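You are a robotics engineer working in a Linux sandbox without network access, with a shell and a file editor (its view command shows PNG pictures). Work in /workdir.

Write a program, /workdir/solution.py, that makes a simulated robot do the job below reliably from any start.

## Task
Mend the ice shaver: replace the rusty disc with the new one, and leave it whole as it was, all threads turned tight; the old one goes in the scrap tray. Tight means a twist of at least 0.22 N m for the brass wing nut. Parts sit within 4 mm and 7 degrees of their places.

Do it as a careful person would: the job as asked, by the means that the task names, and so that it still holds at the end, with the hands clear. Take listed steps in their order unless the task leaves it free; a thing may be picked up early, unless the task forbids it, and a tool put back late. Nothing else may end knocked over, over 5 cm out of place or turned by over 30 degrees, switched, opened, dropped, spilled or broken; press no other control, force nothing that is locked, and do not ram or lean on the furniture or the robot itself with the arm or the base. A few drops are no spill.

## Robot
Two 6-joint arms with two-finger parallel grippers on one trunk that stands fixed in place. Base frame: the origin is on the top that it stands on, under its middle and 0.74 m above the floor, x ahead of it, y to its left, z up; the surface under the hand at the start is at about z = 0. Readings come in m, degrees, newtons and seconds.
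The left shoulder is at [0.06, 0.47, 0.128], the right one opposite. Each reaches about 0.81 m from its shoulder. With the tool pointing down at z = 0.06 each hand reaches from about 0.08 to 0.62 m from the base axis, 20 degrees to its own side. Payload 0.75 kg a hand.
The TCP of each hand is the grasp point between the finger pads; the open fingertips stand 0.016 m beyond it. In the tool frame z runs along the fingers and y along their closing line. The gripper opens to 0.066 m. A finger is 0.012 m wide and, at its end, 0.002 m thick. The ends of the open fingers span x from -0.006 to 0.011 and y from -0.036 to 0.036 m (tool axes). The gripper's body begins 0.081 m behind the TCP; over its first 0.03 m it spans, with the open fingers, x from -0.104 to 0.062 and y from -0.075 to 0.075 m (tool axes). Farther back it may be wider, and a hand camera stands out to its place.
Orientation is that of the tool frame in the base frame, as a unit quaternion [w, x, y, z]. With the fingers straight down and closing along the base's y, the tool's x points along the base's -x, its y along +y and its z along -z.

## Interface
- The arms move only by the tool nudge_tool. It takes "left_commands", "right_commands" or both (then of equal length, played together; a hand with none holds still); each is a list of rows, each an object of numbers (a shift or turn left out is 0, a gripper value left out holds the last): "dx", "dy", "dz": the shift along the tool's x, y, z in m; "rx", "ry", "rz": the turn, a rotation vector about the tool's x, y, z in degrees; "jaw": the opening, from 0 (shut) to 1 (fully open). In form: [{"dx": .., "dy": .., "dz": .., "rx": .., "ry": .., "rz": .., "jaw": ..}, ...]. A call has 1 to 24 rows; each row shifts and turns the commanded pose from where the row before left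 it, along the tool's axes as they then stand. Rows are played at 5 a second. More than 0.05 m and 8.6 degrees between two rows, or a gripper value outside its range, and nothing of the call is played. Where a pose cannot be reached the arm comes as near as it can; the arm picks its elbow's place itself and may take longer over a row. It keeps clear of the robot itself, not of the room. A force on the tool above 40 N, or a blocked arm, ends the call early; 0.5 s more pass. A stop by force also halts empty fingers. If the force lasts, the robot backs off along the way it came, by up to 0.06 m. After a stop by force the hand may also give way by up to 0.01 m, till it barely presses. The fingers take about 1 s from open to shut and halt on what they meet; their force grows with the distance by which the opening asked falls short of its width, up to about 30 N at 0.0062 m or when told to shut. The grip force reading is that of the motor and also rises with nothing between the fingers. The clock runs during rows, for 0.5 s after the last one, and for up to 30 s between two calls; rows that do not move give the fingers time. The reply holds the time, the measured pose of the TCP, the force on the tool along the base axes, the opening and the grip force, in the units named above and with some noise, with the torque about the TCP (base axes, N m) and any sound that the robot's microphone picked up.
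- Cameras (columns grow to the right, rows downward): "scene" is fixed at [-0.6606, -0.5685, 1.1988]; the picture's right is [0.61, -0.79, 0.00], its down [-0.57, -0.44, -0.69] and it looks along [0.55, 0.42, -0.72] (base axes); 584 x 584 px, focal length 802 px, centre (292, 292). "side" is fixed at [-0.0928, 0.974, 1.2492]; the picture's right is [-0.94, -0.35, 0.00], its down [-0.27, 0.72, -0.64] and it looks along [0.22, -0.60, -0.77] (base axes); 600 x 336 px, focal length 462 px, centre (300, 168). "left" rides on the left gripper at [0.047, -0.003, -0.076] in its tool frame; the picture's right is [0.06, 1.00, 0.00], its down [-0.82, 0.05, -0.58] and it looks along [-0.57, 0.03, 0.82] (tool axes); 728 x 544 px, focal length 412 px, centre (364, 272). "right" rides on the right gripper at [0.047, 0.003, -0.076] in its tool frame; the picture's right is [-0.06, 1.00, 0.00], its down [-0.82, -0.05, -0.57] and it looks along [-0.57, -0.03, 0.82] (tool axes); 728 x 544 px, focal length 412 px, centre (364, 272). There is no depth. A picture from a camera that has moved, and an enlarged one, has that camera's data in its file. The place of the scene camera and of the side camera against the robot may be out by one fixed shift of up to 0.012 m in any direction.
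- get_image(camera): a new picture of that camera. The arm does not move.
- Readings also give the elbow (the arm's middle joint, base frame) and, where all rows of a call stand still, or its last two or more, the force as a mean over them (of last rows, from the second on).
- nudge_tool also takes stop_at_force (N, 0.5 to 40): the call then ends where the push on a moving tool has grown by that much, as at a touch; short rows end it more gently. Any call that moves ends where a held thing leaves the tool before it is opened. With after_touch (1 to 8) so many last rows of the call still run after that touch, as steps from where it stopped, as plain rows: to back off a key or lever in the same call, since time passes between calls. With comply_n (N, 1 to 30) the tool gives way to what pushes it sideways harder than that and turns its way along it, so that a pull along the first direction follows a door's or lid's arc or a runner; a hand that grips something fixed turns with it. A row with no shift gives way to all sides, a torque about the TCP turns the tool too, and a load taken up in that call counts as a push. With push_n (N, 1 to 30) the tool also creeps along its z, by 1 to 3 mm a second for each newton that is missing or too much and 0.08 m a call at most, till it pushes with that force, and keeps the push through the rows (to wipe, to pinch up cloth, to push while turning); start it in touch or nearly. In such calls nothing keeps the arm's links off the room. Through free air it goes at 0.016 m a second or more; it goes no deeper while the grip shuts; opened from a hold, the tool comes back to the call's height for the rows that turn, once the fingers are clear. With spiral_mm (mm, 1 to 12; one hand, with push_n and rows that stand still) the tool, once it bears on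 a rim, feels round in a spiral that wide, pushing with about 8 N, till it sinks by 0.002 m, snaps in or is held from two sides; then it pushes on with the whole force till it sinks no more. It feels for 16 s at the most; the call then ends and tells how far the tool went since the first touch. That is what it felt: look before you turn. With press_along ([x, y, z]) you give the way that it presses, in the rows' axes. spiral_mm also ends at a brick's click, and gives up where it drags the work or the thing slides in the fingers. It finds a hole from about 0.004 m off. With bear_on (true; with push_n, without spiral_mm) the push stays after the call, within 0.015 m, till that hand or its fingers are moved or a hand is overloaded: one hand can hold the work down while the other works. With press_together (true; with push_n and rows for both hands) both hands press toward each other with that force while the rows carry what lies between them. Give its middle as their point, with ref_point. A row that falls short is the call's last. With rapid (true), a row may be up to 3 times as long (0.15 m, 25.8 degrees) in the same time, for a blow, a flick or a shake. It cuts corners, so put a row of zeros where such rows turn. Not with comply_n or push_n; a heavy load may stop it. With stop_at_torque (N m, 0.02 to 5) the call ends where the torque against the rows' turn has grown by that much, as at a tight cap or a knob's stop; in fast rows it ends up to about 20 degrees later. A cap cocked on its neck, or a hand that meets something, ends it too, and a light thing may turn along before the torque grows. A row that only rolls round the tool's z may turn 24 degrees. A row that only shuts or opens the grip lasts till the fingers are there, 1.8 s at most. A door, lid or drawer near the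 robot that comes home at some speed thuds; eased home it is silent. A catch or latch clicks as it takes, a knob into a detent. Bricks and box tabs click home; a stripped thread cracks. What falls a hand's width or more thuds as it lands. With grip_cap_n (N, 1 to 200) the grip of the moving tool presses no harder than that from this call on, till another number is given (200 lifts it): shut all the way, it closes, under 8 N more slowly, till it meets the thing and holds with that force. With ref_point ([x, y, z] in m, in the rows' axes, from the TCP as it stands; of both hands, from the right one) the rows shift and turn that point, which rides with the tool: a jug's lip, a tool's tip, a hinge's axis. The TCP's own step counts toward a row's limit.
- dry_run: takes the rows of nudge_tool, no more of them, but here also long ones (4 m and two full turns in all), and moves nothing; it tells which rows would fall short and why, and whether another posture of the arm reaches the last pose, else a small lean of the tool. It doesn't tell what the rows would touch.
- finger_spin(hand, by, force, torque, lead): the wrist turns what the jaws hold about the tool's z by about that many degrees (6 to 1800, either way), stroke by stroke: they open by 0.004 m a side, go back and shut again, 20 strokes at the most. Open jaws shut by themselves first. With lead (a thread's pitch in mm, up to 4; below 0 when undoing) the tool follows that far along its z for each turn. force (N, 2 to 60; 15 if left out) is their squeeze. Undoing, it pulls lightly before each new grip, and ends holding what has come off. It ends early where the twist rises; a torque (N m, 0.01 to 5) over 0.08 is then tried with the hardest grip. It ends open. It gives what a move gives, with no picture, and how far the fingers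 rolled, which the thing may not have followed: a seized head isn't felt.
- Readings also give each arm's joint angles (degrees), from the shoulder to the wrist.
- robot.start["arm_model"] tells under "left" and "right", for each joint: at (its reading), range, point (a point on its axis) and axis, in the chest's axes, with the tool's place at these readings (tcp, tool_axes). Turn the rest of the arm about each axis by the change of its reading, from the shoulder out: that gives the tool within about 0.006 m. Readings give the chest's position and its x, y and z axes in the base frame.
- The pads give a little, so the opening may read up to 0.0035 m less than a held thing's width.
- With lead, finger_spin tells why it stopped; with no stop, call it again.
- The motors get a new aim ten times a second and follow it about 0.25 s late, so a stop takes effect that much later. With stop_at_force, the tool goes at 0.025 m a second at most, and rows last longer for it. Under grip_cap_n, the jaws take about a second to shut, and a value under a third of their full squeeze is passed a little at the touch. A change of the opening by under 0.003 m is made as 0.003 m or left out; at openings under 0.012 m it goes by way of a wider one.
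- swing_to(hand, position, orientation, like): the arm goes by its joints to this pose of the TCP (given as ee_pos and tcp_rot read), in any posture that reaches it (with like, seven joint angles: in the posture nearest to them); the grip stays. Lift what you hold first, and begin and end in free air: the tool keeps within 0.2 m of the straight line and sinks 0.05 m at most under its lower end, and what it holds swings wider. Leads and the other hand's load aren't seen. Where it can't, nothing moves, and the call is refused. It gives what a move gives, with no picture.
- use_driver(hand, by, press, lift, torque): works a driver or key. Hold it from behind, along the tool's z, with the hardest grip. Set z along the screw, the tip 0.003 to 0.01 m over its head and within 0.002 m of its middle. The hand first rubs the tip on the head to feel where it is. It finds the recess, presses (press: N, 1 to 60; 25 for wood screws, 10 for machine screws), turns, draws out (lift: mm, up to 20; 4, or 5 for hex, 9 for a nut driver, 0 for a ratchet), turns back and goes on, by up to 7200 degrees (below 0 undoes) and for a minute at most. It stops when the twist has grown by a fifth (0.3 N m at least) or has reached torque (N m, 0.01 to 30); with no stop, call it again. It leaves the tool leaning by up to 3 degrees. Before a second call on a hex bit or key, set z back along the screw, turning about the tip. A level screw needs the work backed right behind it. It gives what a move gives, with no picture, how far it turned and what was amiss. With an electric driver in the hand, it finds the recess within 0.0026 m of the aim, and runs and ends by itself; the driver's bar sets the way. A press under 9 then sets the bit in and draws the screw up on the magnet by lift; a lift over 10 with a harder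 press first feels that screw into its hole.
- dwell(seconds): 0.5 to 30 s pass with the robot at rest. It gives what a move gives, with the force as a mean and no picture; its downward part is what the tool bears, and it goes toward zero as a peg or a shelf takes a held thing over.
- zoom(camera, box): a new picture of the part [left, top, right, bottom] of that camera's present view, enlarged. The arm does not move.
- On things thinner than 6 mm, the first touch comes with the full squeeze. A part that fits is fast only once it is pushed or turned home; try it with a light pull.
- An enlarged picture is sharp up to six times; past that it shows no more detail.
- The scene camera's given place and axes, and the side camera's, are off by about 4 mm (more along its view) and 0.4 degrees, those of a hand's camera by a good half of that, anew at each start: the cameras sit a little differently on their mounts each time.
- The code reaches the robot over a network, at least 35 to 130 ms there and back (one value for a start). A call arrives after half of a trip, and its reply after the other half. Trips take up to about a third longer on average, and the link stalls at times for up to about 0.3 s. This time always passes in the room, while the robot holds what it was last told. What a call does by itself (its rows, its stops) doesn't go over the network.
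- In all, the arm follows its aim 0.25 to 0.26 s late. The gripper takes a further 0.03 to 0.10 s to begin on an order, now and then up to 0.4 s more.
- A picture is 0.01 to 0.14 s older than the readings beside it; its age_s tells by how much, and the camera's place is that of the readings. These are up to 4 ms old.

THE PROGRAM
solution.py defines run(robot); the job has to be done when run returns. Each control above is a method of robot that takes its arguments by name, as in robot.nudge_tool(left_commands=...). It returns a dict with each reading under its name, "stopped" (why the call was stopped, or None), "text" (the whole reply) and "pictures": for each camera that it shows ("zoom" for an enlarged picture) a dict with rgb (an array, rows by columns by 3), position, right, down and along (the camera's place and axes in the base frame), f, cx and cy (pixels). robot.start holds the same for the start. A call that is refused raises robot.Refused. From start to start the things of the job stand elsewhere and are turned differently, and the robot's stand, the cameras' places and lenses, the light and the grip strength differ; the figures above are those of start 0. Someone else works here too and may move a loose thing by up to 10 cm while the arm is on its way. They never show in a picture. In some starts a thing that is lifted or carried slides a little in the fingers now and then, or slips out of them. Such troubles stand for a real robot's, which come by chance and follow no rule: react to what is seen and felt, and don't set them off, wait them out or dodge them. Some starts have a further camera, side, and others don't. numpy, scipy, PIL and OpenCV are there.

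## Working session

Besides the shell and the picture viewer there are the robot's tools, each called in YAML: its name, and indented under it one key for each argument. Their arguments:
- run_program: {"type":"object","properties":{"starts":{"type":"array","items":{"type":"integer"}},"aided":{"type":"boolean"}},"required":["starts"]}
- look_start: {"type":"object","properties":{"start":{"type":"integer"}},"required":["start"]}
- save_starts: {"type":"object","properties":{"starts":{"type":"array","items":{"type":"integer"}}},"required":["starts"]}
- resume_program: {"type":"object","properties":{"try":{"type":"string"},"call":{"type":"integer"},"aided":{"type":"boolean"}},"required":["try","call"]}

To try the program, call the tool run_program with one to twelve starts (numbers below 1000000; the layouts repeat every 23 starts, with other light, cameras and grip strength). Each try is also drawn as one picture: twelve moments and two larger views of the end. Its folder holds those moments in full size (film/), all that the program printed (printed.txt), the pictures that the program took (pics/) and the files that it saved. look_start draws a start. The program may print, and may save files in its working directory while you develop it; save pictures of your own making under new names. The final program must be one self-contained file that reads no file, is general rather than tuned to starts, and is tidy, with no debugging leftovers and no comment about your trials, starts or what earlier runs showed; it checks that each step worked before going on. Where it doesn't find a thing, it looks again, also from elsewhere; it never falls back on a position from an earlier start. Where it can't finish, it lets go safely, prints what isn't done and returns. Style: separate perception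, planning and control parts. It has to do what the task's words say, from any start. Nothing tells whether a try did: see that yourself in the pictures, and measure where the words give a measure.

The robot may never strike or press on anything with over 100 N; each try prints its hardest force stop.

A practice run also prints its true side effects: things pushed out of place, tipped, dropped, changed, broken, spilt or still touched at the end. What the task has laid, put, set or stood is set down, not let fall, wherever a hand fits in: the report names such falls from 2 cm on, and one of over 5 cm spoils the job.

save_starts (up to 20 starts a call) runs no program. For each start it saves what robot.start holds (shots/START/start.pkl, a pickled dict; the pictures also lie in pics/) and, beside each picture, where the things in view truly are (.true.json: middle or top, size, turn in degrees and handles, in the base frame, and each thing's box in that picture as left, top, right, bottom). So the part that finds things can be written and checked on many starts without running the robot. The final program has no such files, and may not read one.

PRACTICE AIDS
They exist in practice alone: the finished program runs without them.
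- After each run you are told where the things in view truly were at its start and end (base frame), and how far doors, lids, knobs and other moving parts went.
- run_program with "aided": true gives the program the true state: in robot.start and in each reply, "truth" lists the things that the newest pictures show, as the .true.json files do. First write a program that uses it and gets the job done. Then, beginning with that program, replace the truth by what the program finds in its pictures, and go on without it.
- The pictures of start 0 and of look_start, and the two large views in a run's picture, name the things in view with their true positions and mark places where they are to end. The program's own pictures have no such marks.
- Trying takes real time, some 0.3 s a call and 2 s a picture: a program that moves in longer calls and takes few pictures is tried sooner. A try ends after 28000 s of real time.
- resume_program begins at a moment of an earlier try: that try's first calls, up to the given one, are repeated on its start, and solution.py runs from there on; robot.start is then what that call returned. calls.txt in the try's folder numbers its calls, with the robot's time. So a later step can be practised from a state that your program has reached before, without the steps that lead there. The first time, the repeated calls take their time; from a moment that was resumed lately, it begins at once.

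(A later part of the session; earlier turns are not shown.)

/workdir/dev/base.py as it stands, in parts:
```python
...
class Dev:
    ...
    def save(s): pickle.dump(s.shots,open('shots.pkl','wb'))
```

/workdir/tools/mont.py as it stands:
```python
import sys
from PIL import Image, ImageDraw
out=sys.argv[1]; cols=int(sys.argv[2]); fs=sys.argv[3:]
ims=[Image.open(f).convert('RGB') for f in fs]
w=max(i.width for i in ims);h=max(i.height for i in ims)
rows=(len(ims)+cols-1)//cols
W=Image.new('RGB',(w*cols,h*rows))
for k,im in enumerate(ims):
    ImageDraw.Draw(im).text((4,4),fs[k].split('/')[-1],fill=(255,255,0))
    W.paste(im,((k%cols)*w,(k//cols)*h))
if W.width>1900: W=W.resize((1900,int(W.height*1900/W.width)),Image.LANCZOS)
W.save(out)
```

run_program:
  starts: [3]
  aided: true

```text
start 3: the program ran to its end; ended at 40 s after 53 calls; force stops 0; side effects: none; picture: runs/006_start3/film.png
truly, at the start (base frame, m): new disc middle [0.18, 0.316, 0.009], turned -58.0 degrees; ice drum middle [0.13, 0.1, 0.112], turned -90.0 degrees; press spindle middle [0.13, 0.1, 0.146], turned -90.0 degrees; cross bar middle [0.13, 0.1, 0.163], turned -90.0 degrees; hand wheel middle [0.13, 0.099, 0.206], turned -90.0 degrees; brass wing nut middle [0.13, 0.178, 0.174], turned -90.0 degrees; brass wing nut middle [0.13, 0.022, 0.173], turned -90.0 degrees; rusty disc middle [0.13, 0.1, 0.091], turned -90.0 degrees; shave tray top [0.21, -0.27, 0.004], turned -90.0 degrees; shaver leaflet middle [0.496, 0.329, 0.133], turned -82.0 degrees; scrap tray middle [0.21, -0.27, 0.011], turned -90.0 degrees
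truly, at the end (base frame, m): new disc middle [0.18, 0.316, 0.009], turned -58.0 degrees; ice drum middle [0.13, 0.1, 0.112], turned -90.0 degrees; press spindle middle [0.13, 0.1, 0.146], turned -90.0 degrees; cross bar middle [0.13, 0.1, 0.163], turned -90.0 degrees; hand wheel middle [0.13, 0.099, 0.206], turned -90.0 degrees; brass wing nut middle [0.13, 0.178, 0.174], turned -90.0 degrees; brass wing nut middle [0.13, 0.022, 0.173], turned -90.0 degrees; rusty disc middle [0.13, 0.1, 0.091], turned -90.0 degrees; shave tray top [0.21, -0.27, 0.004], turned -90.0 degrees; scrap tray middle [0.21, -0.27, 0.011], turned -90.0 degrees; shaver leaflet middle [0.496, 0.329, 0.133], turned -82.0 degrees
0 [0.13, 0.2005, 0.3277] [76.0, -12.0, 0.0, 83.9, -0.9, 108.8, -13.9]
1 [0.1313, 0.1402, 0.2951] [79.8, 7.6, 0.0, 69.0, -3.9, 118.9, -11.7]
2 [0.131, 0.2781, 0.2177] [61.6, -41.8, 0.0, 128.9, 8.6, 75.9, -29.3]
3 [0.1322, 0.3, 0.1207] [22.9, -55.0, 0.0, 161.7, 47.1, 61.5, -86.4]
4 [0.13, 0.2835, 0.245] [60.5, -42.6, 0.0, 124.2, 9.0, 81.0, -29.4]
5 [0.2181, 0.241, 0.2768] [48.9, -16.5, 0.0, 98.6, 9.1, 95.7, -74.7]
6 [0.2593, 0.1004, 0.2765] [61.9, 14.0, 0.0, 62.2, -0.6, 104.3, -117.7]
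7 [0.2718, 0.099, 0.2013] [55.0, 19.0, 0.0, 70.4, 11.6, 98.8, -124.0]
8 [0.2616, 0.0951, 0.2889] [62.1, 17.5, 0.0, 54.6, -0.7, 109.8, -118.2]
9 [0.2012, 0.1958, 0.3266] [63.2, -6.4, 0.0, 78.3, -0.7, 108.8, -27.1]
10 [0.0397, 0.2189, 0.2975] [95.1, -18.3, 0.0, 95.7, -0.7, 103.5, 44.9]
0 [0.3002, -0.1508, 0.2977] [53.3, 10.7, 0.0, 62.7, -0.7, 107.2, -36.5]
1 [0.1319, -0.1201, 0.1923] [72.8, -21.1, 0.0, 126.7, 16.4, 38.3, -27.1]
2 [0.2809, -0.0817, 0.1369] [40.5, 17.7, 0.0, 97.7, 52.3, 73.4, -109.0]
3 [0.2806, -0.0792, 0.296] [54.4, 18.1, 0.0, 53.6, 14.4, 104.4, -71.8]
```

```bash
cd /workdir; d=$(ls -d runs/* | tail -1); python3 tools/mont.py /tmp/a.png 4 $(ls $d/pics/*zoom.png | tail -n +3)
```

```text
(no output)
```

View /tmp/a.png

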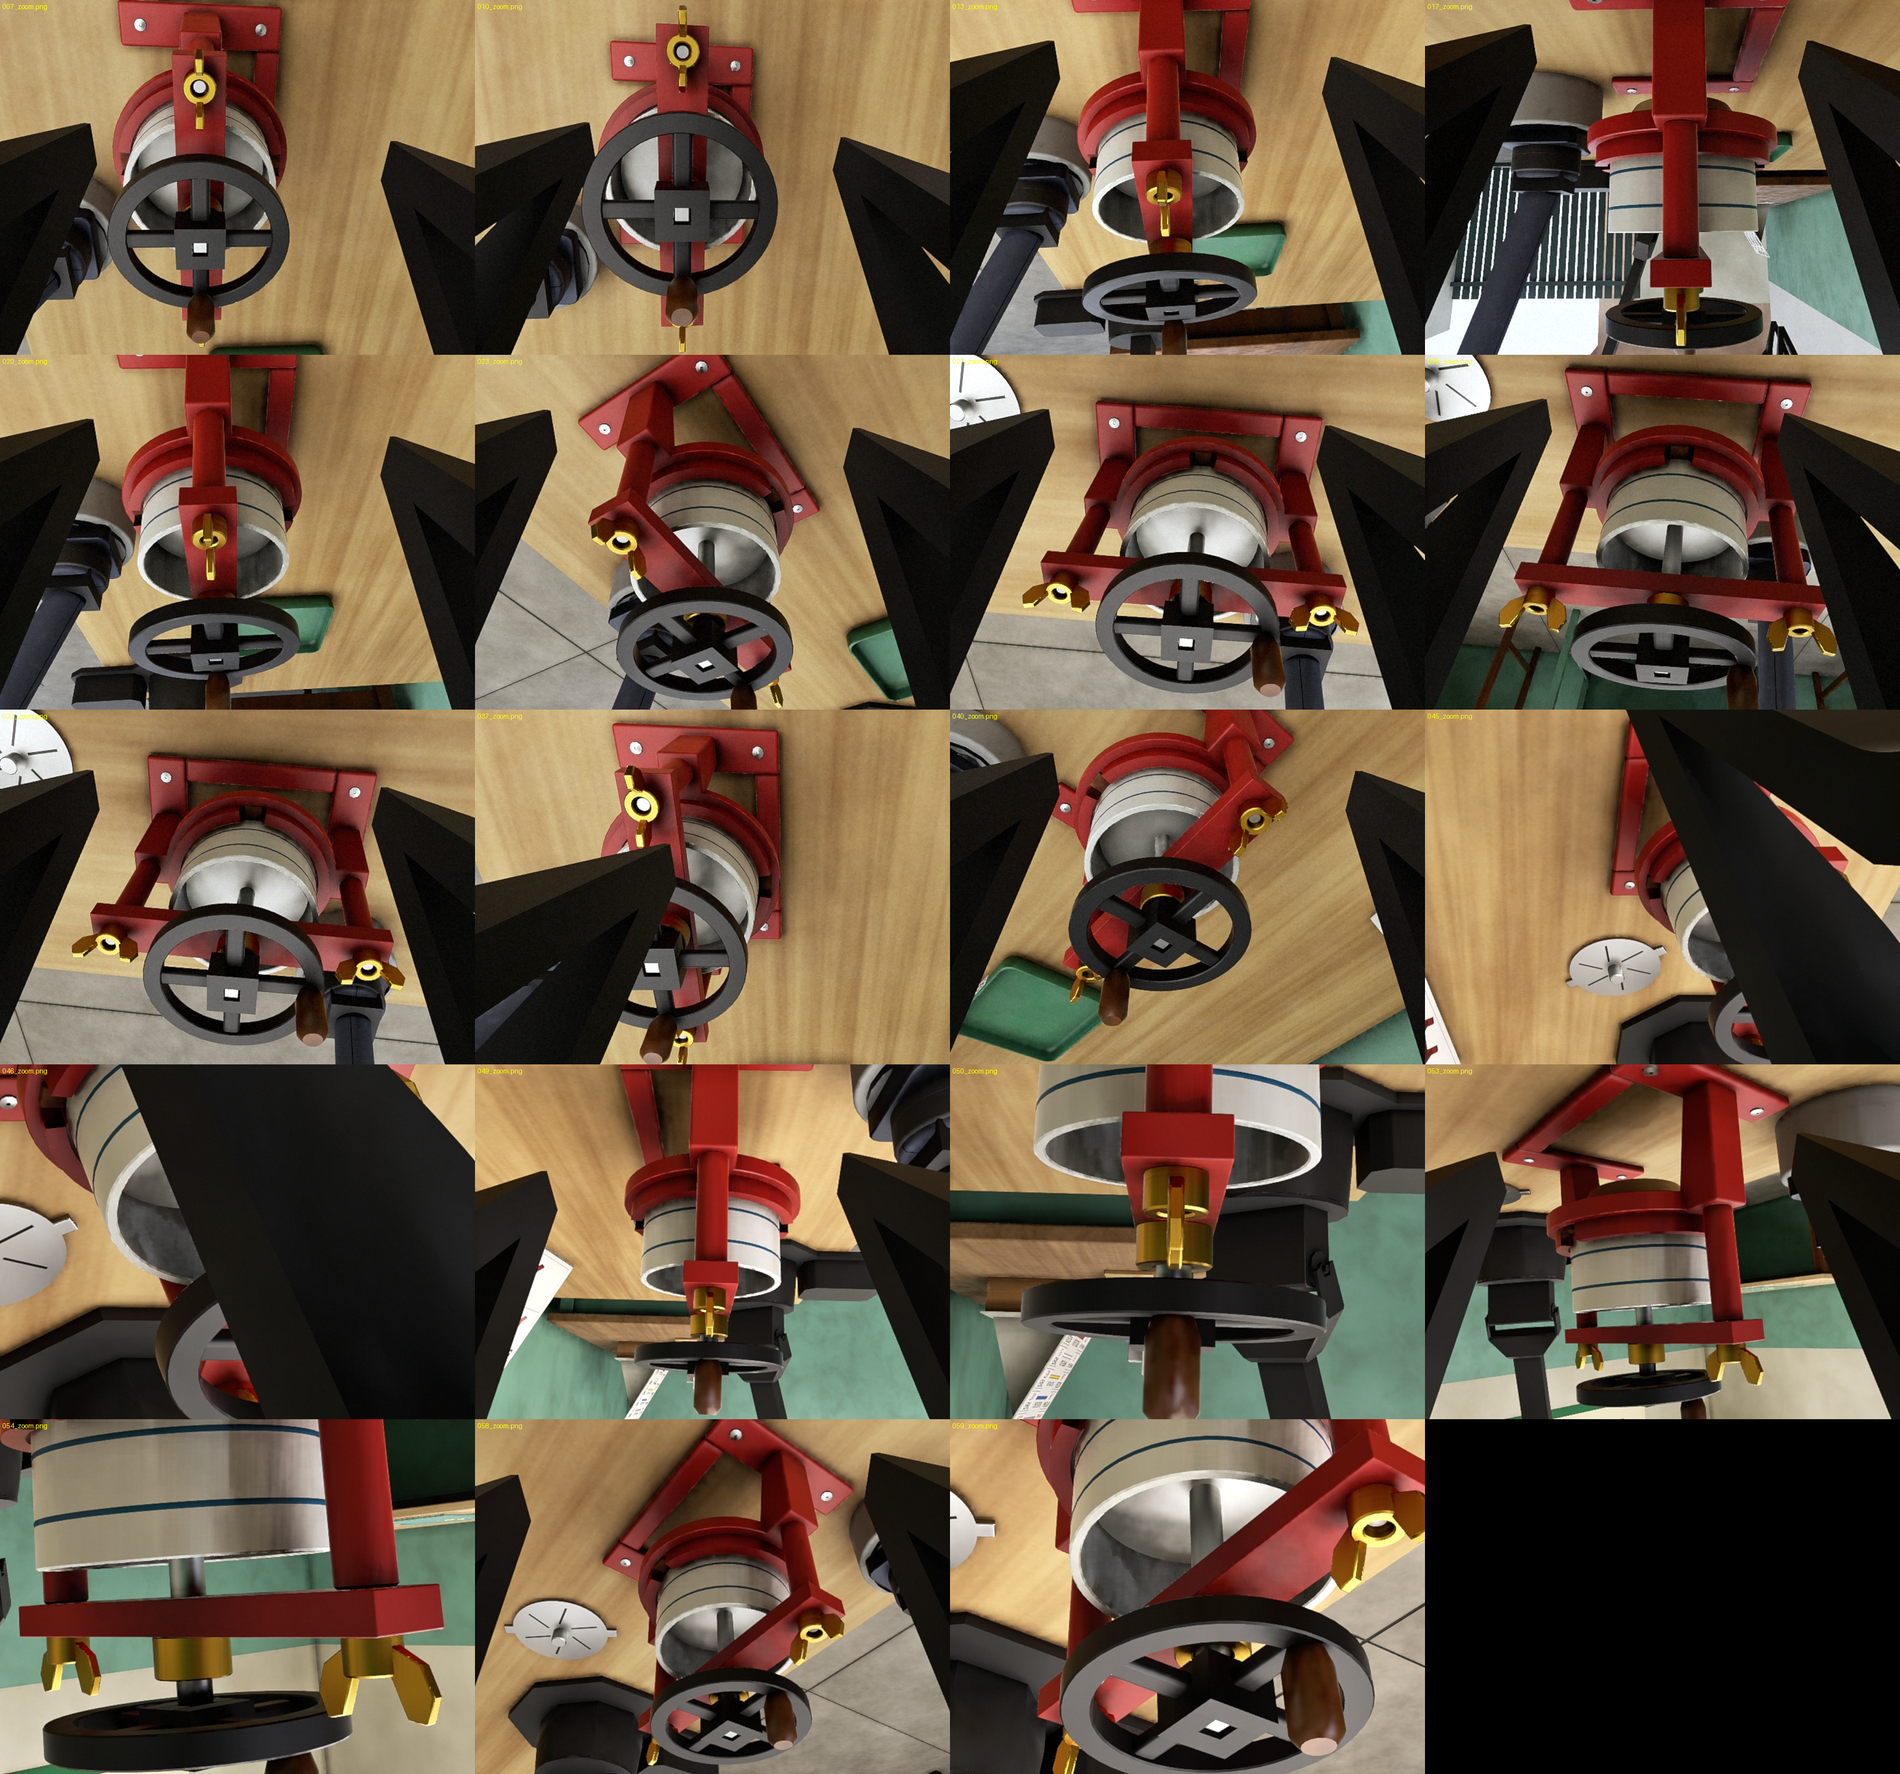

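```bash
cd /workdir; d=runs/006_start3/pics; python3 - <<'E'
from PIL import Image
d='/workdir/runs/006_start3/pics/'
W=Image.new('RGB',(1820,1360))
for k,n in enumerate(['054','053','050','010']):
    W.paste(Image.open(d+n+'_zoom.png').rotate(180).resize((910,680),Image.LANCZOS),((k%2)*910,(k//2)*680))
W.save('/tmp/a.png')
E
cat $d/054_zoom.json $d/010_zoom.json; ls $d
```

```text
{"position": [0.3355, -0.1497, 0.1497], "right": [-0.7924, -0.6075, 0.0544], "down": [-0.0165, 0.1104, 0.9937], "along": [-0.6097, 0.7866, -0.0975], "f": 1445.2, "cx": 304.7, "cy": -4.5, "age_s": 0.111}{"position": [0.1287, 0.1645, 0.3813], "right": [0.9982, 0.053, 0.0269], "down": [0.0411, -0.9425, 0.3315], "along": [0.043, -0.3298, -0.9431], "f": 585.4, "cx": 384.1, "cy": 322.8, "age_s": 0.109}000_left.json
000_left.png
000_right.json
000_right.png
000_scene.json
000_scene.png
000_side.json
000_side.png
002_zoom.json
002_zoom.png
003_zoom.json
003_zoom.png
006_left.json
006_left.png
007_zoom.json
007_zoom.png
009_left.json
009_left.png
010_zoom.json
010_zoom.png
012_left.json
012_left.png
013_zoom.json
013_zoom.png
016_left.json
016_left.png
017_zoom.json
017_zoom.png
019_left.json
019_left.png
020_zoom.json
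020_zoom.png
022_left.json
022_left.png
023_zoom.json
023_zoom.png
026_left.json
026_left.png
027_zoom.json
027_zoom.png
029_left.json
029_left.png
030_zoom.json
030_zoom.png
032_left.json
032_left.png
033_zoom.json
033_zoom.png
036_left.json
036_left.png
037_zoom.json
037_zoom.png
039_left.json
039_left.png
040_zoom.json
040_zoom.png
044_right.json
044_right.png
045_zoom.json
045_zoom.png
046_zoom.json
046_zoom.png
048_right.json
048_right.png
049_zoom.json
049_zoom.png
050_zoom.json
050_zoom.png
052_right.json
052_right.png
053_zoom.json
053_zoom.png
054_zoom.json
054_zoom.png
057_right.json
057_right.png
058_zoom.json
058_zoom.png
059_zoom.json
059_zoom.png
```

View /tmp/a.png

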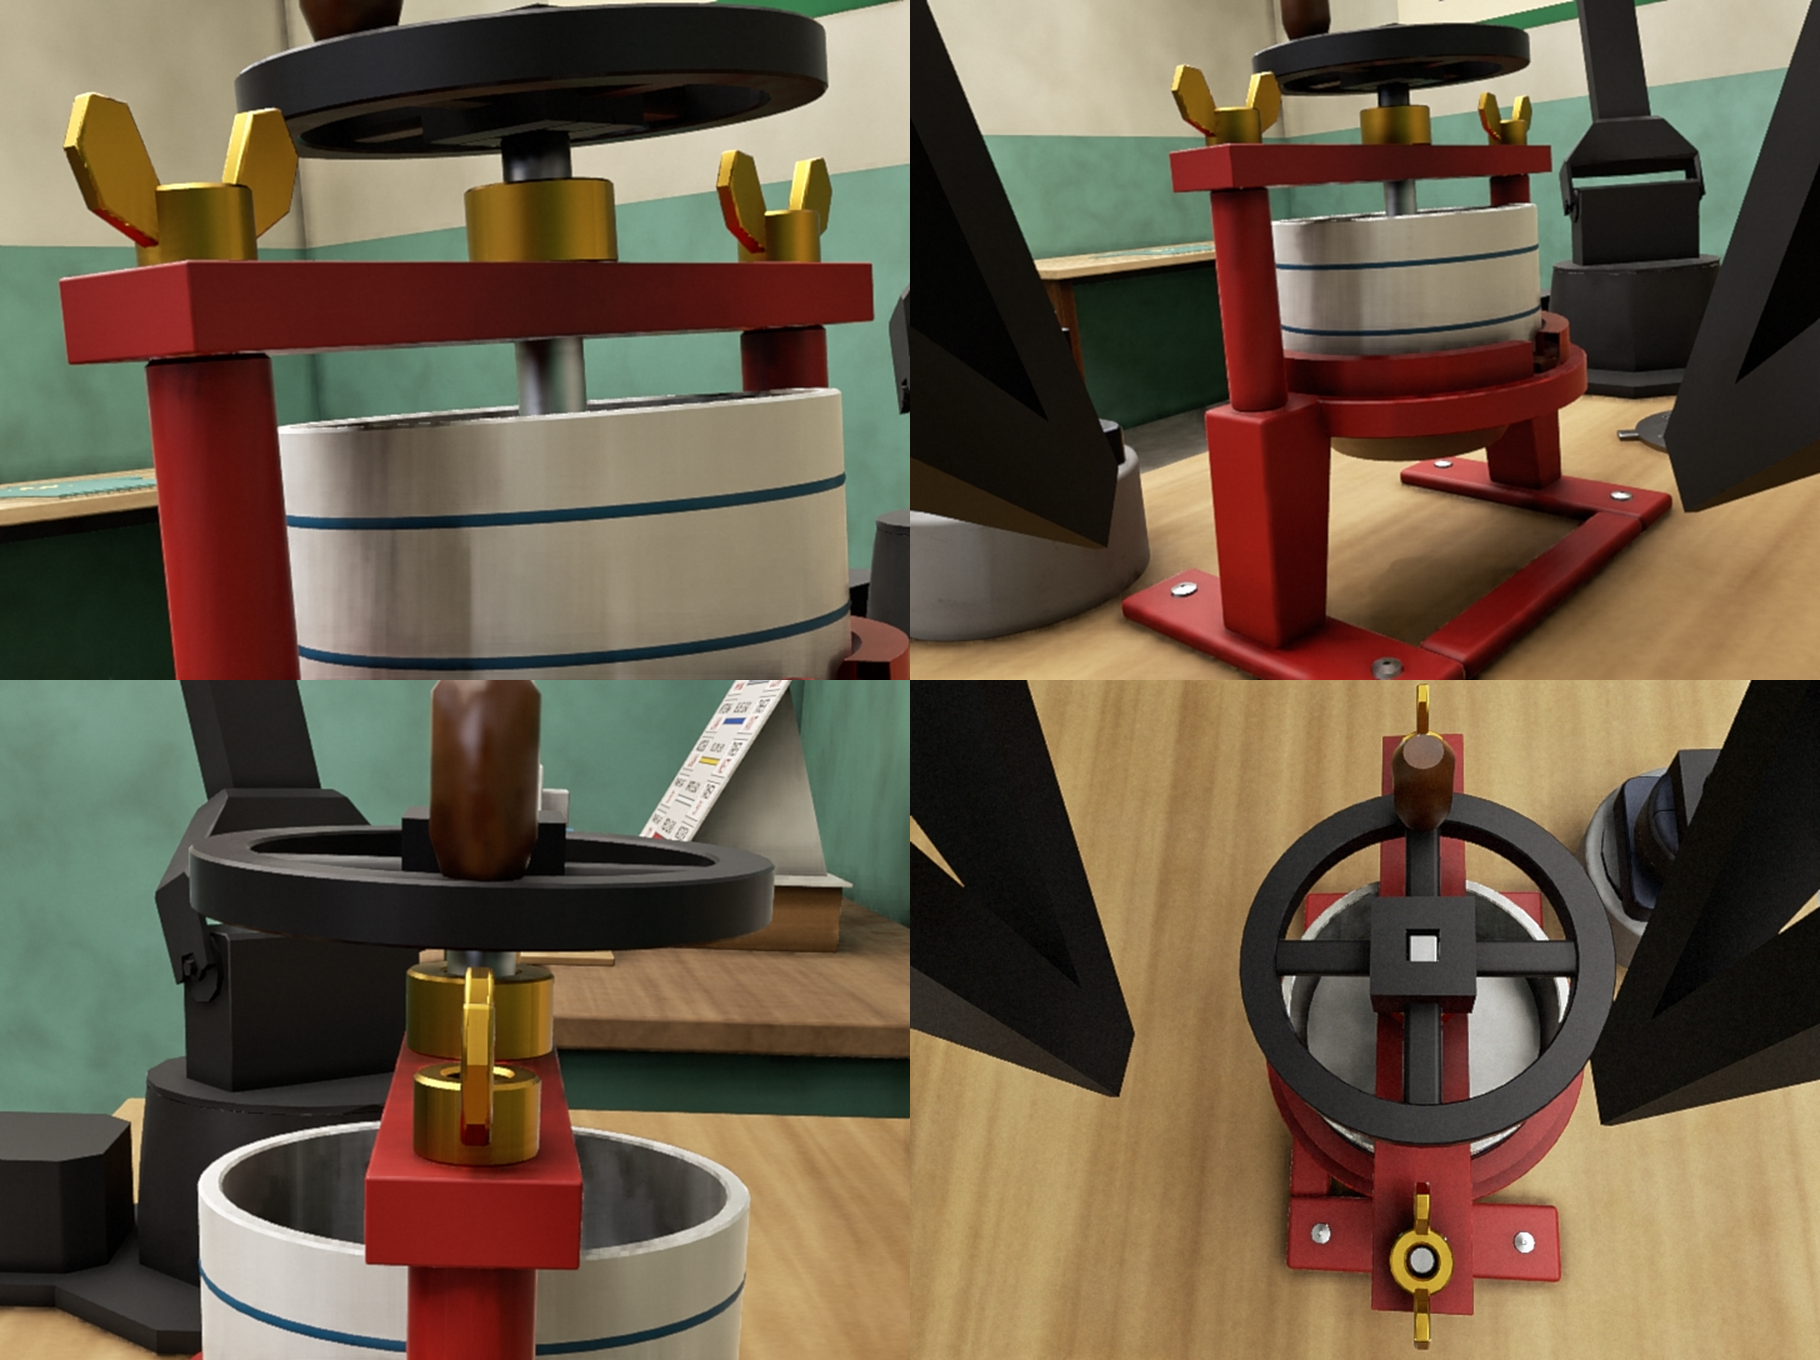

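```bash
cd /workdir; mkdir -p src; cat > src/00_head.py <<'E'
"""Replace the rusty disc of a hand-cranked ice shaver.

The left hand takes the shaver apart, lays the parts out on the table, fits the
new disc and builds everything up again; the right hand bins the old disc.
The arms' readings are too coarse for these fits, so each grip and each fit is
guided by the hand's camera: drawings of the parts are matched to its pictures.

Sections: geometry, drawings, perception, planning, control, the job.
Lengths are in metres, angles in degrees, and a pose is a 4 x 4 matrix.
"""
from collections import namedtuple

import cv2
import numpy as np
from scipy.spatial import ConvexHull
from scipy.spatial.transform import Rotation

MM = 0.001
UP = np.array([0.0, 0.0, 1.0])


class Failure(Exception):
    """A step did not work."""
E
cat > src/10_geom.py <<'E'


# =============================================================================
# Geometry
# =============================================================================

def turn(vector):
    """Rotation matrix of a rotation vector."""
    return cv2.Rodrigues(np.radians(np.asarray(vector, float)))[0]


def turn_vector(matrix):
    return Rotation.from_matrix(matrix).as_rotvec(degrees=True)


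def pose(position=(0, 0, 0), rotation=None, yaw=0.0):
    result = np.eye(4)
    result[:3, :3] = turn(yaw * UP) if rotation is None else rotation
    result[:3, 3] = position
    return result


def inverse(frame):
    return pose(-frame[:3, :3].T @ frame[:3, 3], frame[:3, :3].T)


def apply(frame, points):
    return np.asarray(points) @ frame[:3, :3].T + frame[:3, 3]


def shifted(frame, offset):
    return pose(offset) @ frame


def raised(frame, height):
    return shifted(frame, height * UP)


def motion(twist, pivot):
    """The rigid motion that turns by twist[3:] about pivot and shifts by twist[:3]."""
    rotation = turn(twist[3:])
    return pose(pivot + twist[:3] - rotation @ pivot, rotation)


def difference(goal, frame):
    """Shift and turn, along the world's axes, that take frame to goal."""
    return np.r_[goal[:3, 3] - frame[:3, 3], turn_vector(goal[:3, :3] @ frame[:3, :3].T)]


def yaw_of(frame):
    return float(np.degrees(np.arctan2(frame[1, 0] - frame[0, 1], frame[0, 0] + frame[1, 1])))


def tilt_of(frame):
    return float(np.degrees(np.arccos(np.clip(frame[2, 2], -1, 1))))


def wrap(angle, period=360.0):
    return (angle + period / 2) % period - period / 2


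def norm(vector):
    return float(np.linalg.norm(vector))


def unit(vectors):
    return vectors / np.maximum(np.linalg.norm(vectors, axis=-1, keepdims=True), 1e-12)


def sample_segments(starts, ends, spacing):
    """Points and directions at about even spacing along straight segments."""
    spans = ends - starts
    counts = np.maximum(1, np.round(np.linalg.norm(spans, axis=1) / spacing)).astype(int)
    index = np.repeat(np.arange(len(counts)), counts)
    rank = np.arange(counts.sum()) - np.repeat(np.cumsum(counts) - counts, counts)
    share = (rank + 0.5) / counts[index]
    return starts[index] + share[:, None] * spans[index], unit(spans)[index]


class Hull:
    """A convex solid, given by its corners."""

    def __init__(self, corners, material, trust=1.0):
        self.corners = np.asarray(corners, float)
        self.material, self.trust = material, trust
        hull = ConvexHull(self.corners)
        self.planes = hull.equations[np.unique(hull.equations.round(5), axis=0, return_index=True)[1]]
        pairs = set()
        for facet, neighbours in enumerate(hull.neighbors):
            for corner, other in enumerate(neighbours):
                if hull.equations[facet, :3] @ hull.equations[other, :3] < 0.99:
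                    pairs.add(tuple(sorted(np.delete(hull.simplices[facet], corner))))
        self.pairs = np.array(sorted(pairs))
        self.centre = (self.corners.min(0) + self.corners.max(0)) / 2
        self.radius = np.linalg.norm(self.corners - self.centre, axis=1).max()

    def edges(self, eye, spacing):
        return sample_segments(self.corners[self.pairs[:, 0]], self.corners[self.pairs[:, 1]], spacing)

    def hit(self, eye, rays):
        """Distance to the solid along each ray (inf for a miss) and the normal there."""
        slope = rays @ self.planes[:, :3].T + 1e-15
        reach = -(self.planes[:, :3] @ eye + self.planes[:, 3]) / slope
        entries = np.where(slope < 0, reach, -np.inf)
        entry, leave = entries.max(1), np.where(slope > 0, reach, np.inf).min(1)
        return np.where((entry < leave) & (entry > 0), entry, np.inf), self.planes[entries.argmax(1), :3]


class Tube:
    """An upright cylinder, optionally bored, and optionally slotted along x."""

    def __init__(self, outer, low, high, material, inner=0.0, at=(0, 0), slot=0.0, trust=1.0):
        self.outer, self.inner, self.low, self.high, self.slot = outer, inner, low, high, slot
        self.material, self.trust = material, trust
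        self.at = np.array([at[0], at[1], 0.0])
        self.centre = self.at + UP * (low + high) / 2
        self.radius = np.hypot(outer, (high - low) / 2)
        ring = np.radians(np.arange(0, 360, 22.5))
        self.corners = self.at + np.array([[outer * np.cos(a), outer * np.sin(a), z]
                                           for a in ring for z in (low, high)])

    def edges(self, eye, spacing):
        points, tangents, starts, ends = [], [], [], []
        for radius in (self.outer, self.inner)[:1 + (self.inner > 0)]:
            count = max(12, int(2 * np.pi * radius / spacing))
            angle = (np.arange(count) + 0.5) * 2 * np.pi / count
            angle = angle[np.abs(radius * np.sin(angle)) >= self.slot / 2]
            for z in (self.low, self.high):
                points.append(np.c_[radius * np.cos(angle), radius * np.sin(angle), np.full(len(angle), z)])
                tangents.append(np.c_[-np.sin(angle), np.cos(angle), 0 * angle])
        x, y, _ = eye - self.at
        if np.hypot(x, y) > self.outer * 1.02:
            for side in (-1, 1):
                angle = np.arctan2(y, x) + side * np.arccos(self.outer / np.hypot(x, y))
                rim = (self.outer + 2e-5) * np.array([np.cos(angle), np.sin(angle), 0])
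                if abs(rim[1]) >= self.slot / 2:
                    starts.append(rim + self.low * UP)
                    ends.append(rim + self.high * UP)
        if self.slot:
            near, far = (np.sqrt(r ** 2 - self.slot ** 2 / 4) for r in (self.inner, self.outer))
            for sx in (-1, 1):
                for sy in (-1, 1):
                    face = [[sx * r, sy * self.slot / 2, z] for r, z in
                            ((near, self.low), (far, self.low), (far, self.high), (near, self.high))]
                    starts += face
                    ends += face[1:] + face[:1]
        if starts:
            straight = sample_segments(np.array(starts), np.array(ends), spacing)
            points.append(straight[0])
            tangents.append(straight[1])
        return np.vstack(points) + self.at, np.vstack(tangents)

    def hit(self, eye, rays):
        eye = eye - self.at
        flat = (rays[:, :2] ** 2).sum(1) + 1e-15
        middle = -(rays[:, :2] @ eye[:2]) / flat
        miss = eye[:2] @ eye[:2] - middle ** 2 * flat
        with np.errstate(invalid="ignore"):
            options = [(np.where(rays[:, 2] < 0, self.high, self.low) - eye[2]) / (rays[:, 2] + 1e-15),
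                       middle - np.sqrt((self.outer ** 2 - miss) / flat),
                       middle + np.sqrt((self.inner ** 2 - miss) / flat)]
            if self.slot:
                options.append((np.sign(rays[:, 1]) * self.slot / 2 - eye[1]) / (rays[:, 1] + 1e-15))
            reach = np.array(options)
            spots = eye + reach[..., None] * rays
            radius = np.hypot(spots[..., 0], spots[..., 1])
            solid = ((reach > 0) & (radius < self.outer + 1e-7) & (radius > self.inner - 1e-7)
                     & (spots[..., 2] > self.low - 1e-7) & (spots[..., 2] < self.high + 1e-7)
                     & (np.abs(spots[..., 1]) > self.slot / 2 - 1e-7))
        reach = np.where(solid, reach, np.inf)
        face, each = reach.argmin(0), np.arange(len(rays))
        outward = unit(np.nan_to_num(spots[face, each]) * [1, 1, 0])
        normals = np.array([-np.sign(rays) * UP, outward, -outward, -np.sign(rays) * [0, 1, 0]])
        return reach[face, each], normals[face, each]
E
cat > src/30_vision.py <<'E'


# =============================================================================
# Perception
# =============================================================================

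class Picture:
    """One picture with its pinhole camera."""

    def __init__(self, data, camera=None):
        self.rgb = data["rgb"].astype(np.float32)
        self.focal = float(data["f"])
        self.centre = np.array([data["cx"], data["cy"]]) - 0.5
        self.size = np.array(self.rgb.shape[1::-1])
        axes = Rotation.from_matrix(np.c_[data["right"], data["down"], data["along"]]).as_matrix()
        self.camera = pose(data["position"], axes) if camera is None else camera
        self._blurred = {}

    @property
    def eye(self):
        return self.camera[:3, 3]

    def project(self, points):
        local = (points - self.eye) @ self.camera[:3, :3]
        return self.centre + self.focal * local[..., :2] / np.maximum(local[..., 2:], 1e-4)

    def rays(self, pixels):
        local = np.c_[(pixels - self.centre) / self.focal, np.ones(len(pixels))]
        return unit(local @ self.camera[:3, :3].T)

    def shows(self, pixels, margin=3):
        return ((pixels > margin) & (pixels < self.size - 1 - margin)).all(-1)

    def colours(self, pixels, blur):
        """Colours at a two-dimensional array of pixel positions."""
        if blur not in self._blurred:
            self._blurred[blur] = cv2.GaussianBlur(self.rgb, (0, 0), blur)
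        return cv2.remap(self._blurred[blur], pixels.astype(np.float32), None,
                         cv2.INTER_LINEAR, borderMode=cv2.BORDER_REPLICATE)


Body = namedtuple("Body", "solids pose")
Hits = namedtuple("Hits", "distance normal material")
Edges = namedtuple("Edges", "point normal contrast weight")
Match = namedtuple("Match", "motion support count spread")


def cast(bodies, eye, rays):
    """What each ray meets first."""
    distance = np.where(rays[:, 2] < -1e-3, -eye[2] / np.minimum(rays[:, 2], -1e-3), 5.0)
    normal = np.tile(UP, (len(rays), 1))
    material = np.full(len(rays), WOOD)
    for body in bodies:
        origin = apply(inverse(body.pose), eye)
        local = rays @ body.pose[:3, :3]
        offsets = np.array([solid.centre for solid in body.solids]) - origin
        reach = (offsets ** 2).sum(1) - np.array([solid.radius for solid in body.solids]) ** 2
        close = offsets @ local.T > np.where(reach > 0, np.sqrt(np.abs(reach)), -np.inf)[:, None]
        for solid, mask in zip(body.solids, close):
            index = np.flatnonzero(mask)
            if len(index):
                found, facing = solid.hit(origin, local[index])
                nearer = found < distance[index]
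                index = index[nearer]
                distance[index], material[index] = found[nearer], solid.material
                normal[index] = facing[nearer] @ body.pose[:3, :3].T
    return Hits(distance, normal, material)


def outline(picture, bodies, spacing):
    """Points along all edges of the bodies, with their directions and weights."""
    points, tangents, weights = [], [], []
    for body in bodies:
        eye = apply(inverse(body.pose), picture.eye)
        for solid in body.solids:
            if solid.trust > 0:
                point, tangent = solid.edges(eye, spacing * norm(solid.centre - eye) / picture.focal)
                points.append(apply(body.pose, point))
                tangents.append(tangent @ body.pose[:3, :3].T)
                weights.append(np.full(len(point), solid.trust))
    return np.vstack(points), np.vstack(tangents), np.concatenate(weights)


def visible_edges(picture, bodies, others, spacing=5.0):
    """The edges of the bodies that the picture should show, and their index in the outline."""
    points, tangents, weights = outline(picture, bodies, spacing)
    pixels = picture.project(points)
    along = (picture.project(points + 1e-4 * tangents) - pixels) / 1e-4
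    depth = np.linalg.norm(points - picture.eye, axis=1)
    weights = weights * np.minimum(1, np.linalg.norm(along, axis=1) * depth / picture.focal)
    scene = list(bodies) + list(others)
    index = np.flatnonzero(picture.shows(pixels))
    index = index[cast(scene, picture.eye, picture.rays(pixels[index])).distance > depth[index] - 0.3 * MM]
    normals = unit(along[index] @ [[0, 1], [-1, 0]])
    before, after = (cast(scene, picture.eye, picture.rays(pixels[index] + side * normals))
                     for side in (-1.5, 1.5))
    crease = (before.normal * after.normal).sum(1) < 0.7
    step = np.abs(before.distance - after.distance) > 5 * MM + 12 * depth[index] / picture.focal
    differs = before.material != after.material
    covered = np.minimum(before.distance, after.distance) < depth[index] - 12 * MM
    keep = (crease | step | differs) & ~covered
    contrast = CONTRAST[before.material, after.material]
    weights = weights[index] * np.where(differs, 1.0, 0.4)
    return Edges(points[index][keep], normals[keep], contrast[keep], weights[keep]), index[keep]


def edge_response(picture, pixels, edges, offsets, blur):
    """How much the picture looks like each edge, at offsets across it (0 to 1)."""
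    step = offsets[1] - offsets[0]
    across = np.r_[offsets[0] - step, offsets, offsets[-1] + step]
    line = pixels[:, None] + across[:, None] * edges.normal[:, None]
    sideways = 1.5 * edges.normal[:, None] @ [[0, 1], [-1, 0]]
    colours = sum(picture.colours(line + k * sideways, blur) for k in (-1, 0, 1)) / 3
    slope = (colours[:, 2:] - colours[:, :-2]) / (2 * step) * np.hypot(blur, 0.8)
    slope = slope / (colours.mean((1, 2))[:, None, None] + 40)
    size = np.linalg.norm(slope, axis=2)
    agreement = np.einsum("nsc,nc->ns", slope, edges.contrast) / (size + 1e-9)
    signed = np.abs(edges.contrast).sum(1, keepdims=True) > 0
    size = size * np.where(signed, np.clip(0.45 + 0.9 * agreement, 0.05, 1), 1)
    return size / (size + 0.07)


def edge_candidates(picture, edges, reach, count=4):
    """The likeliest offsets of each edge in the picture, and their strengths."""
    step = max(0.5, reach / 16)
    offsets = np.arange(-reach - step, reach + 1.5 * step, step)
    response = edge_response(picture, picture.project(edges.point), edges, offsets, max(0.6, step))
    left, middle, right = response[:, :-2], response[:, 1:-1], response[:, 2:]
    peaks = np.where((middle > left) & (middle >= right) & (middle > 0.16), middle, 0)
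    exact = offsets[1:-1] + step * 0.5 * (left - right) / np.minimum(left - 2 * middle + right, -1e-6)
    best = np.argsort(-peaks, axis=1)[:, :count]
    strength = np.take_along_axis(peaks, best, 1)
    return np.where(strength > 0, np.take_along_axis(exact, best, 1), 0), strength


def edge_jacobian(picture, edges, pivot):
    """Pixels that each edge moves across itself per unit of a twist about pivot."""
    local = (edges.point - picture.eye) @ picture.camera[:3, :3]
    gradient = np.c_[edges.normal, -(edges.normal * local[:, :2]).sum(1) / local[:, 2]]
    gradient = (gradient * picture.focal / local[:, 2:]) @ picture.camera[:3, :3].T
    return np.c_[gradient, np.radians(np.cross(edges.point - pivot, gradient))]


def weigh_candidates(misses, strength, width):
    """Soft choice among the candidates of each edge; weak or distant ones count for little."""
    likelihood = strength ** 2 * np.exp(-0.5 * (misses / width) ** 2)
    return likelihood / (likelihood.sum(1, keepdims=True) + 0.04)


def align(picture, bodies, others, pivot, freedom, reach=6.0, start=None):
    """Fit bodies that move as one to the picture.

    freedom is a 6 x n matrix whose columns are the twists about pivot that make one
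    standard deviation; reach is how many pixels the first guess may be off.
    """
    amount = np.zeros(freedom.shape[1]) if start is None else start.copy()
    stages = [max(reach / 2 ** k, 2.5) for k in range(max(0, int(np.ceil(np.log2(reach / 2.5)))) + 1)]
    for stage in stages + [2.5]:
        moved = motion(freedom @ amount, pivot)
        edges, _ = visible_edges(picture, [Body(b.solids, moved @ b.pose) for b in bodies], others)
        if len(edges.point) < 12:
            return Match(np.eye(4), 0.0, 0, freedom @ freedom.T)
        offsets, strength = edge_candidates(picture, edges, stage)
        jacobian = edge_jacobian(picture, edges, pivot + (freedom @ amount)[:3]) @ freedom
        change = np.zeros_like(amount)
        for width in np.geomspace(stage / 2, max(stage / 5, 0.6), 10):
            misses = offsets - (jacobian @ change)[:, None]
            shares = weigh_candidates(misses, strength, width) * edges.weight[:, None] / (width + 1.5) ** 2
            information = jacobian.T @ (jacobian * shares.sum(1)[:, None]) + np.eye(len(amount))
            change = np.linalg.solve(information, jacobian.T @ (shares * offsets).sum(1) - amount)
        amount = amount + change
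    found = (np.where(np.abs(misses) < 1.2, strength, 0).max(1) > 0.25) @ edges.weight
    return Match(motion(freedom @ amount, pivot), found / edges.weight.sum(), edges.weight.sum(),
                 freedom @ np.linalg.inv(information) @ freedom.T)
E
cat > dev/model0.py <<'E'
# parametric drawings, for measuring dimensions
DIM=dict(foot_x=65,foot_y0=62,foot_y1=94,foot_h=8,screw_x=48,screw_r=4.5,rail_x0=45,rail_x1=65,rail_h=8,
 leg_x=13,leg_y0=67,leg_y1=89,leg_h=82,post_r=9,post_y=78,ring_r=68,ring_z0=72,ring_z1=82,ring_ri=42,wall_ri=51.5,wall_ro=60,wall_z=94,slot=16,
 stud_r=3,stud_z=170,
 drum_ro=49.5,drum_ri=45.5,drum_h=52,line1=14,line2=38,line_w=1.6,
 plate_r=44.5,plate_z0=8,plate_z1=12,rod_r=6,rod_z=91,sq=3.5,sq_z=109,
 bar_y=92,bar_x=14,bar_h=12,bush_r=12,bush_ri=6.8,bush_z=26,hole_r=4,
 hub=13,hub_h=22,hub_i=4.5,rim_ro=50,rim_ri=40,rim_z0=2,rim_z1=12,spoke_w=4.5,spoke_z0=3,spoke_z1=11,knob_y=44,knob_r=7,knob_z=42,
 nut_r=8.5,nut_ri=4,nut_h=9.5,wing_t=1.8,w0y=6,w0z=2,w1y=16,w1z=7,w2y=20,w2z=17,w3y=17.5,w3z=23,w4y=12,w4z=22,w5y=6,w5z=9,
 disc_r=50,disc_h=4,tab_x=60,tab_w=6,dk_r=8,dk_h=18,cut0=12,cut1=40,cut_w=1)
def shapes(d):
    class N: pass
    n=N(); n.__dict__.update({k:v*MM for k,v in d.items()})
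    S={}
    f=[]
    for s in(-1,1):
        f+=[box((-n.foot_x,n.foot_x),(s*n.foot_y0,s*n.foot_y1),(0,n.foot_h),RED),
            box((-n.leg_x,n.leg_x),(s*n.leg_y0,s*n.leg_y1),(n.foot_h,n.leg_h),RED),
            Tube(n.post_r,n.leg_h,0.150,RED,at=(0,s*n.post_y)),Tube(n.stud_r,0.150,n.stud_z,STEEL,at=(0,s*n.post_y))]
        f+=[Tube(n.screw_r,n.foot_h,n.foot_h+0.0005,STEEL,at=(t*n.screw_x,s*n.post_y)) for t in(-1,1)]
    f+=[box((n.rail_x0,n.rail_x1),(-n.foot_y0,n.foot_y0),(0,n.rail_h),RED),Tube(n.ring_r,n.ring_z0,n.ring_z1,RED,inner=n.ring_ri),
        Tube(n.wall_ro,n.ring_z1,n.wall_z,RED,inner=n.wall_ri,slot=n.slot)]
    S['frame']=f
    S['drum']=[Tube(n.drum_ro,0,n.drum_h,WHITE,inner=n.drum_ri)]+[Tube(n.drum_ro+1e-4,z-n.line_w/2,z+n.line_w/2,DARK,inner=n.drum_ro-1e-3) for z in(n.line1,n.line2)]
    S['spindle']=[Tube(n.plate_r,n.plate_z0,n.plate_z1,STEEL),Tube(n.rod_r,n.plate_z1,n.rod_z,STEEL),box((-n.sq,n.sq),(-n.sq,n.sq),(n.rod_z,n.sq_z),STEEL)]
    S['bar']=[box((-n.bar_x,n.bar_x),(-n.bar_y,n.bar_y),(0,n.bar_h),RED),Tube(n.bush_r,n.bar_h,n.bush_z,BRASS,inner=n.bush_ri)]+[Tube(n.hole_r,n.bar_h-1e-4,n.bar_h+1e-4,HOLE,at=(0,s*n.post_y)) for s in(-1,1)]
    w=[Tube(n.rim_ro,n.rim_z0,n.rim_z1,DARK,inner=n.rim_ri),Tube(n.knob_r,n.rim_z1,n.knob_z,BROWN,at=(0,-n.knob_y),trust=0.3)]
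    for s in(-1,1):
        w+=[box((s*n.hub_i,s*n.hub),(-n.hub,n.hub),(0,n.hub_h),DARK),box((-n.hub_i,n.hub_i),(s*n.hub_i,s*n.hub),(0,n.hub_h),DARK),
            box((s*n.hub,s*(n.rim_ri+1e-3)),(-n.spoke_w,n.spoke_w),(n.spoke_z0,n.spoke_z1),DARK),box((-n.spoke_w,n.spoke_w),(s*n.hub,s*(n.rim_ri+1e-3)),(n.spoke_z0,n.spoke_z1),DARK)]
    S['wheel']=w
    S['nut']=[Tube(n.nut_r,0,n.nut_h,BRASS,inner=n.nut_ri)]+[Hull([(t*n.wing_t,s*d[f'w{i}y']*MM,d[f'w{i}z']*MM) for i in range(6) for t in(-1,1)],BRASS) for s in(-1,1)]
    for name,mat in(('new',STEEL),('old',RUST)):
        S[name]=[Tube(n.disc_r,0,n.disc_h,mat),Tube(n.dk_r,n.disc_h,n.dk_h,mat)]+[box((s*(n.disc_r-1e-3),s*n.tab_x),(-n.tab_w,n.tab_w),(0,n.disc_h),mat) for s in(-1,1)]
        S[name]+=[Hull(box((n.cut0,n.cut1),(-n.cut_w,n.cut_w),(n.disc_h-1e-3,n.disc_h+1e-4),DARK).corners@turn((30+60*k)*UP).T,DARK) for k in range(6)]
    return S
E
cat > src/20_shapes.py <<'E'


# =============================================================================
# Drawings of the shaver's parts and of the fingers
# =============================================================================

WOOD, RED, DARK, WHITE, STEEL, BRASS, RUST, BROWN, HOLE, GREEN, FINGER = range(11)
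COLOURS = np.array([(195, 155, 95), (145, 28, 28), (45, 43, 42), (190, 185, 170), (150, 148, 142),
                    (190, 150, 35), (120, 80, 55), (85, 40, 20), (0, 0, 0), (50, 125, 80), (18, 17, 15)], float)


def expected_contrast():
    """Direction of the colour change between two materials; zero where gloss makes it unsure."""
    table = unit(COLOURS[None] - COLOURS[:, None])
    unsure = [(STEEL, WHITE), (BRASS, WOOD), (STEEL, BRASS), (DARK, FINGER), (DARK, BROWN), (RED, BROWN)]
    for one, other in unsure + [(HOLE, material) for material in range(len(COLOURS))]:
        table[one, other] = table[other, one] = 0
    for grey in (STEEL, WHITE):
        table[WOOD, grey] = unit(np.array([-0.6, -0.1, 0.8]))
        table[grey, WOOD] = -table[WOOD, grey]
    return table


CONTRAST = expected_contrast()


def box(xs, ys, zs, material, trust=1.0):
    return Hull([(x, y, z) for x in xs for y in ys for z in zs], material, trust)
E
cat > dev/lib.py <<'E'
import glob,pickle,json,os,time
for _f in sorted(glob.glob('/workdir/src/*.py')): exec(compile(open(_f).read(),_f,'exec'))
from PIL import Image
def overlay(pic,groups,others=(),scale=2,spacing=3,crop=None):
    im=cv2.resize(pic.rgb.astype(np.uint8),None,fx=scale,fy=scale,interpolation=cv2.INTER_CUBIC)
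    cols=[(0,255,255),(0,255,0),(255,0,255),(60,120,255),(255,255,255),(255,255,0),(255,128,0)]
    for k,b in enumerate(groups):
        if not any(s.trust>0 for s in b.solids): continue
        e,_=visible_edges(pic,[b],[g for g in groups if g is not b]+list(others),spacing)
        for p in (pic.project(e.point)+0.5)*scale-0.5:
            cv2.circle(im,(int(round(p[0]*16)),int(round(p[1]*16))),12,cols[k%len(cols)],-1,cv2.LINE_AA,4)
    return im
def sheet(ims,cols,out='/tmp/a.png',maxw=1900):
    h=max(i.shape[0] for i in ims);w=max(i.shape[1] for i in ims)
    W=np.zeros((h*((len(ims)+cols-1)//cols),w*cols,3),np.uint8)
    for k,i in enumerate(ims): W[(k//cols)*h:(k//cols)*h+i.shape[0],(k%cols)*w:(k%cols)*w+i.shape[1]]=i
    if W.shape[1]>maxw: W=cv2.resize(W,None,fx=maxw/W.shape[1],fy=maxw/W.shape[1],interpolation=cv2.INTER_AREA)
    Image.fromarray(W).save(out)
np.set_printoptions(precision=4,suppress=True,linewidth=170)
E
cat > /tmp/t1.py <<'E'
exec(open('/workdir/dev/lib.py').read()); exec(open('/workdir/dev/model0.py').read())
shots=pickle.load(open('/workdir/runs/006_start3/shots.pkl','rb'))
S=shapes(DIM); C=pose((0.13,0.1,0))
B=[Body(S[n],C@pose(p)) for n,p in [('frame',(0,0,0)),('drum',(0,0,.086)),('spindle',(0,0,.092)),('bar',(0,0,.15)),('wheel',(0,0,.184)),('nut',(0,.078,.162)),('nut',(0,-.078,.162)),('old',(0,0,.082))]]
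ims=[]
for s in shots:
    if s['tag'] in('whole','L0z','L7z','R2z','L3z'):
        p=Picture(s['pic']); t=time.time()
        m=align(p,B,[],p.eye,np.diag([.008]*3+[3]*3),reach=40)
        p.camera=inverse(m.motion)@p.camera
        print(s['tag'],m.support,m.count,difference(p.camera,Picture(s['pic']).camera),time.time()-t)
        ims.append(overlay(p,B,scale=1))
sheet(ims,3)
E
python3 /tmp/t1.py
```

```text
whole 0.6041718152446482 1424.4856783625953 [ 0.0028 -0.013  -0.008   0.3     0.498   0.5982] 0.3068113327026367
whole 0.7569091188718047 839.7816913659241 [-0.0008  0.0145 -0.004  -1.0281  0.2112 -0.3801] 0.18809175491333008
L0z 0.33478353225190344 1264.7594598451747 [-0.0138 -0.0026  0.001   1.1155 -3.4587  4.96  ] 0.2742886543273926
L3z 0.36061969814235073 853.7303117041819 [ 0.0112 -0.0054 -0.0156 -2.3217  1.6688 -4.7727] 0.23925209045410156
L7z 0.4059997858638744 1472.8218449129367 [-0.0002 -0.0077  0.0147  3.303  -3.3058 -2.1914] 0.23569893836975098
R2z 0.27094001403881646 1165.6292732605596 [-0.0047 -0.0237 -0.0083  0.7389  1.2161 -1.1761] 0.2254161834716797
```

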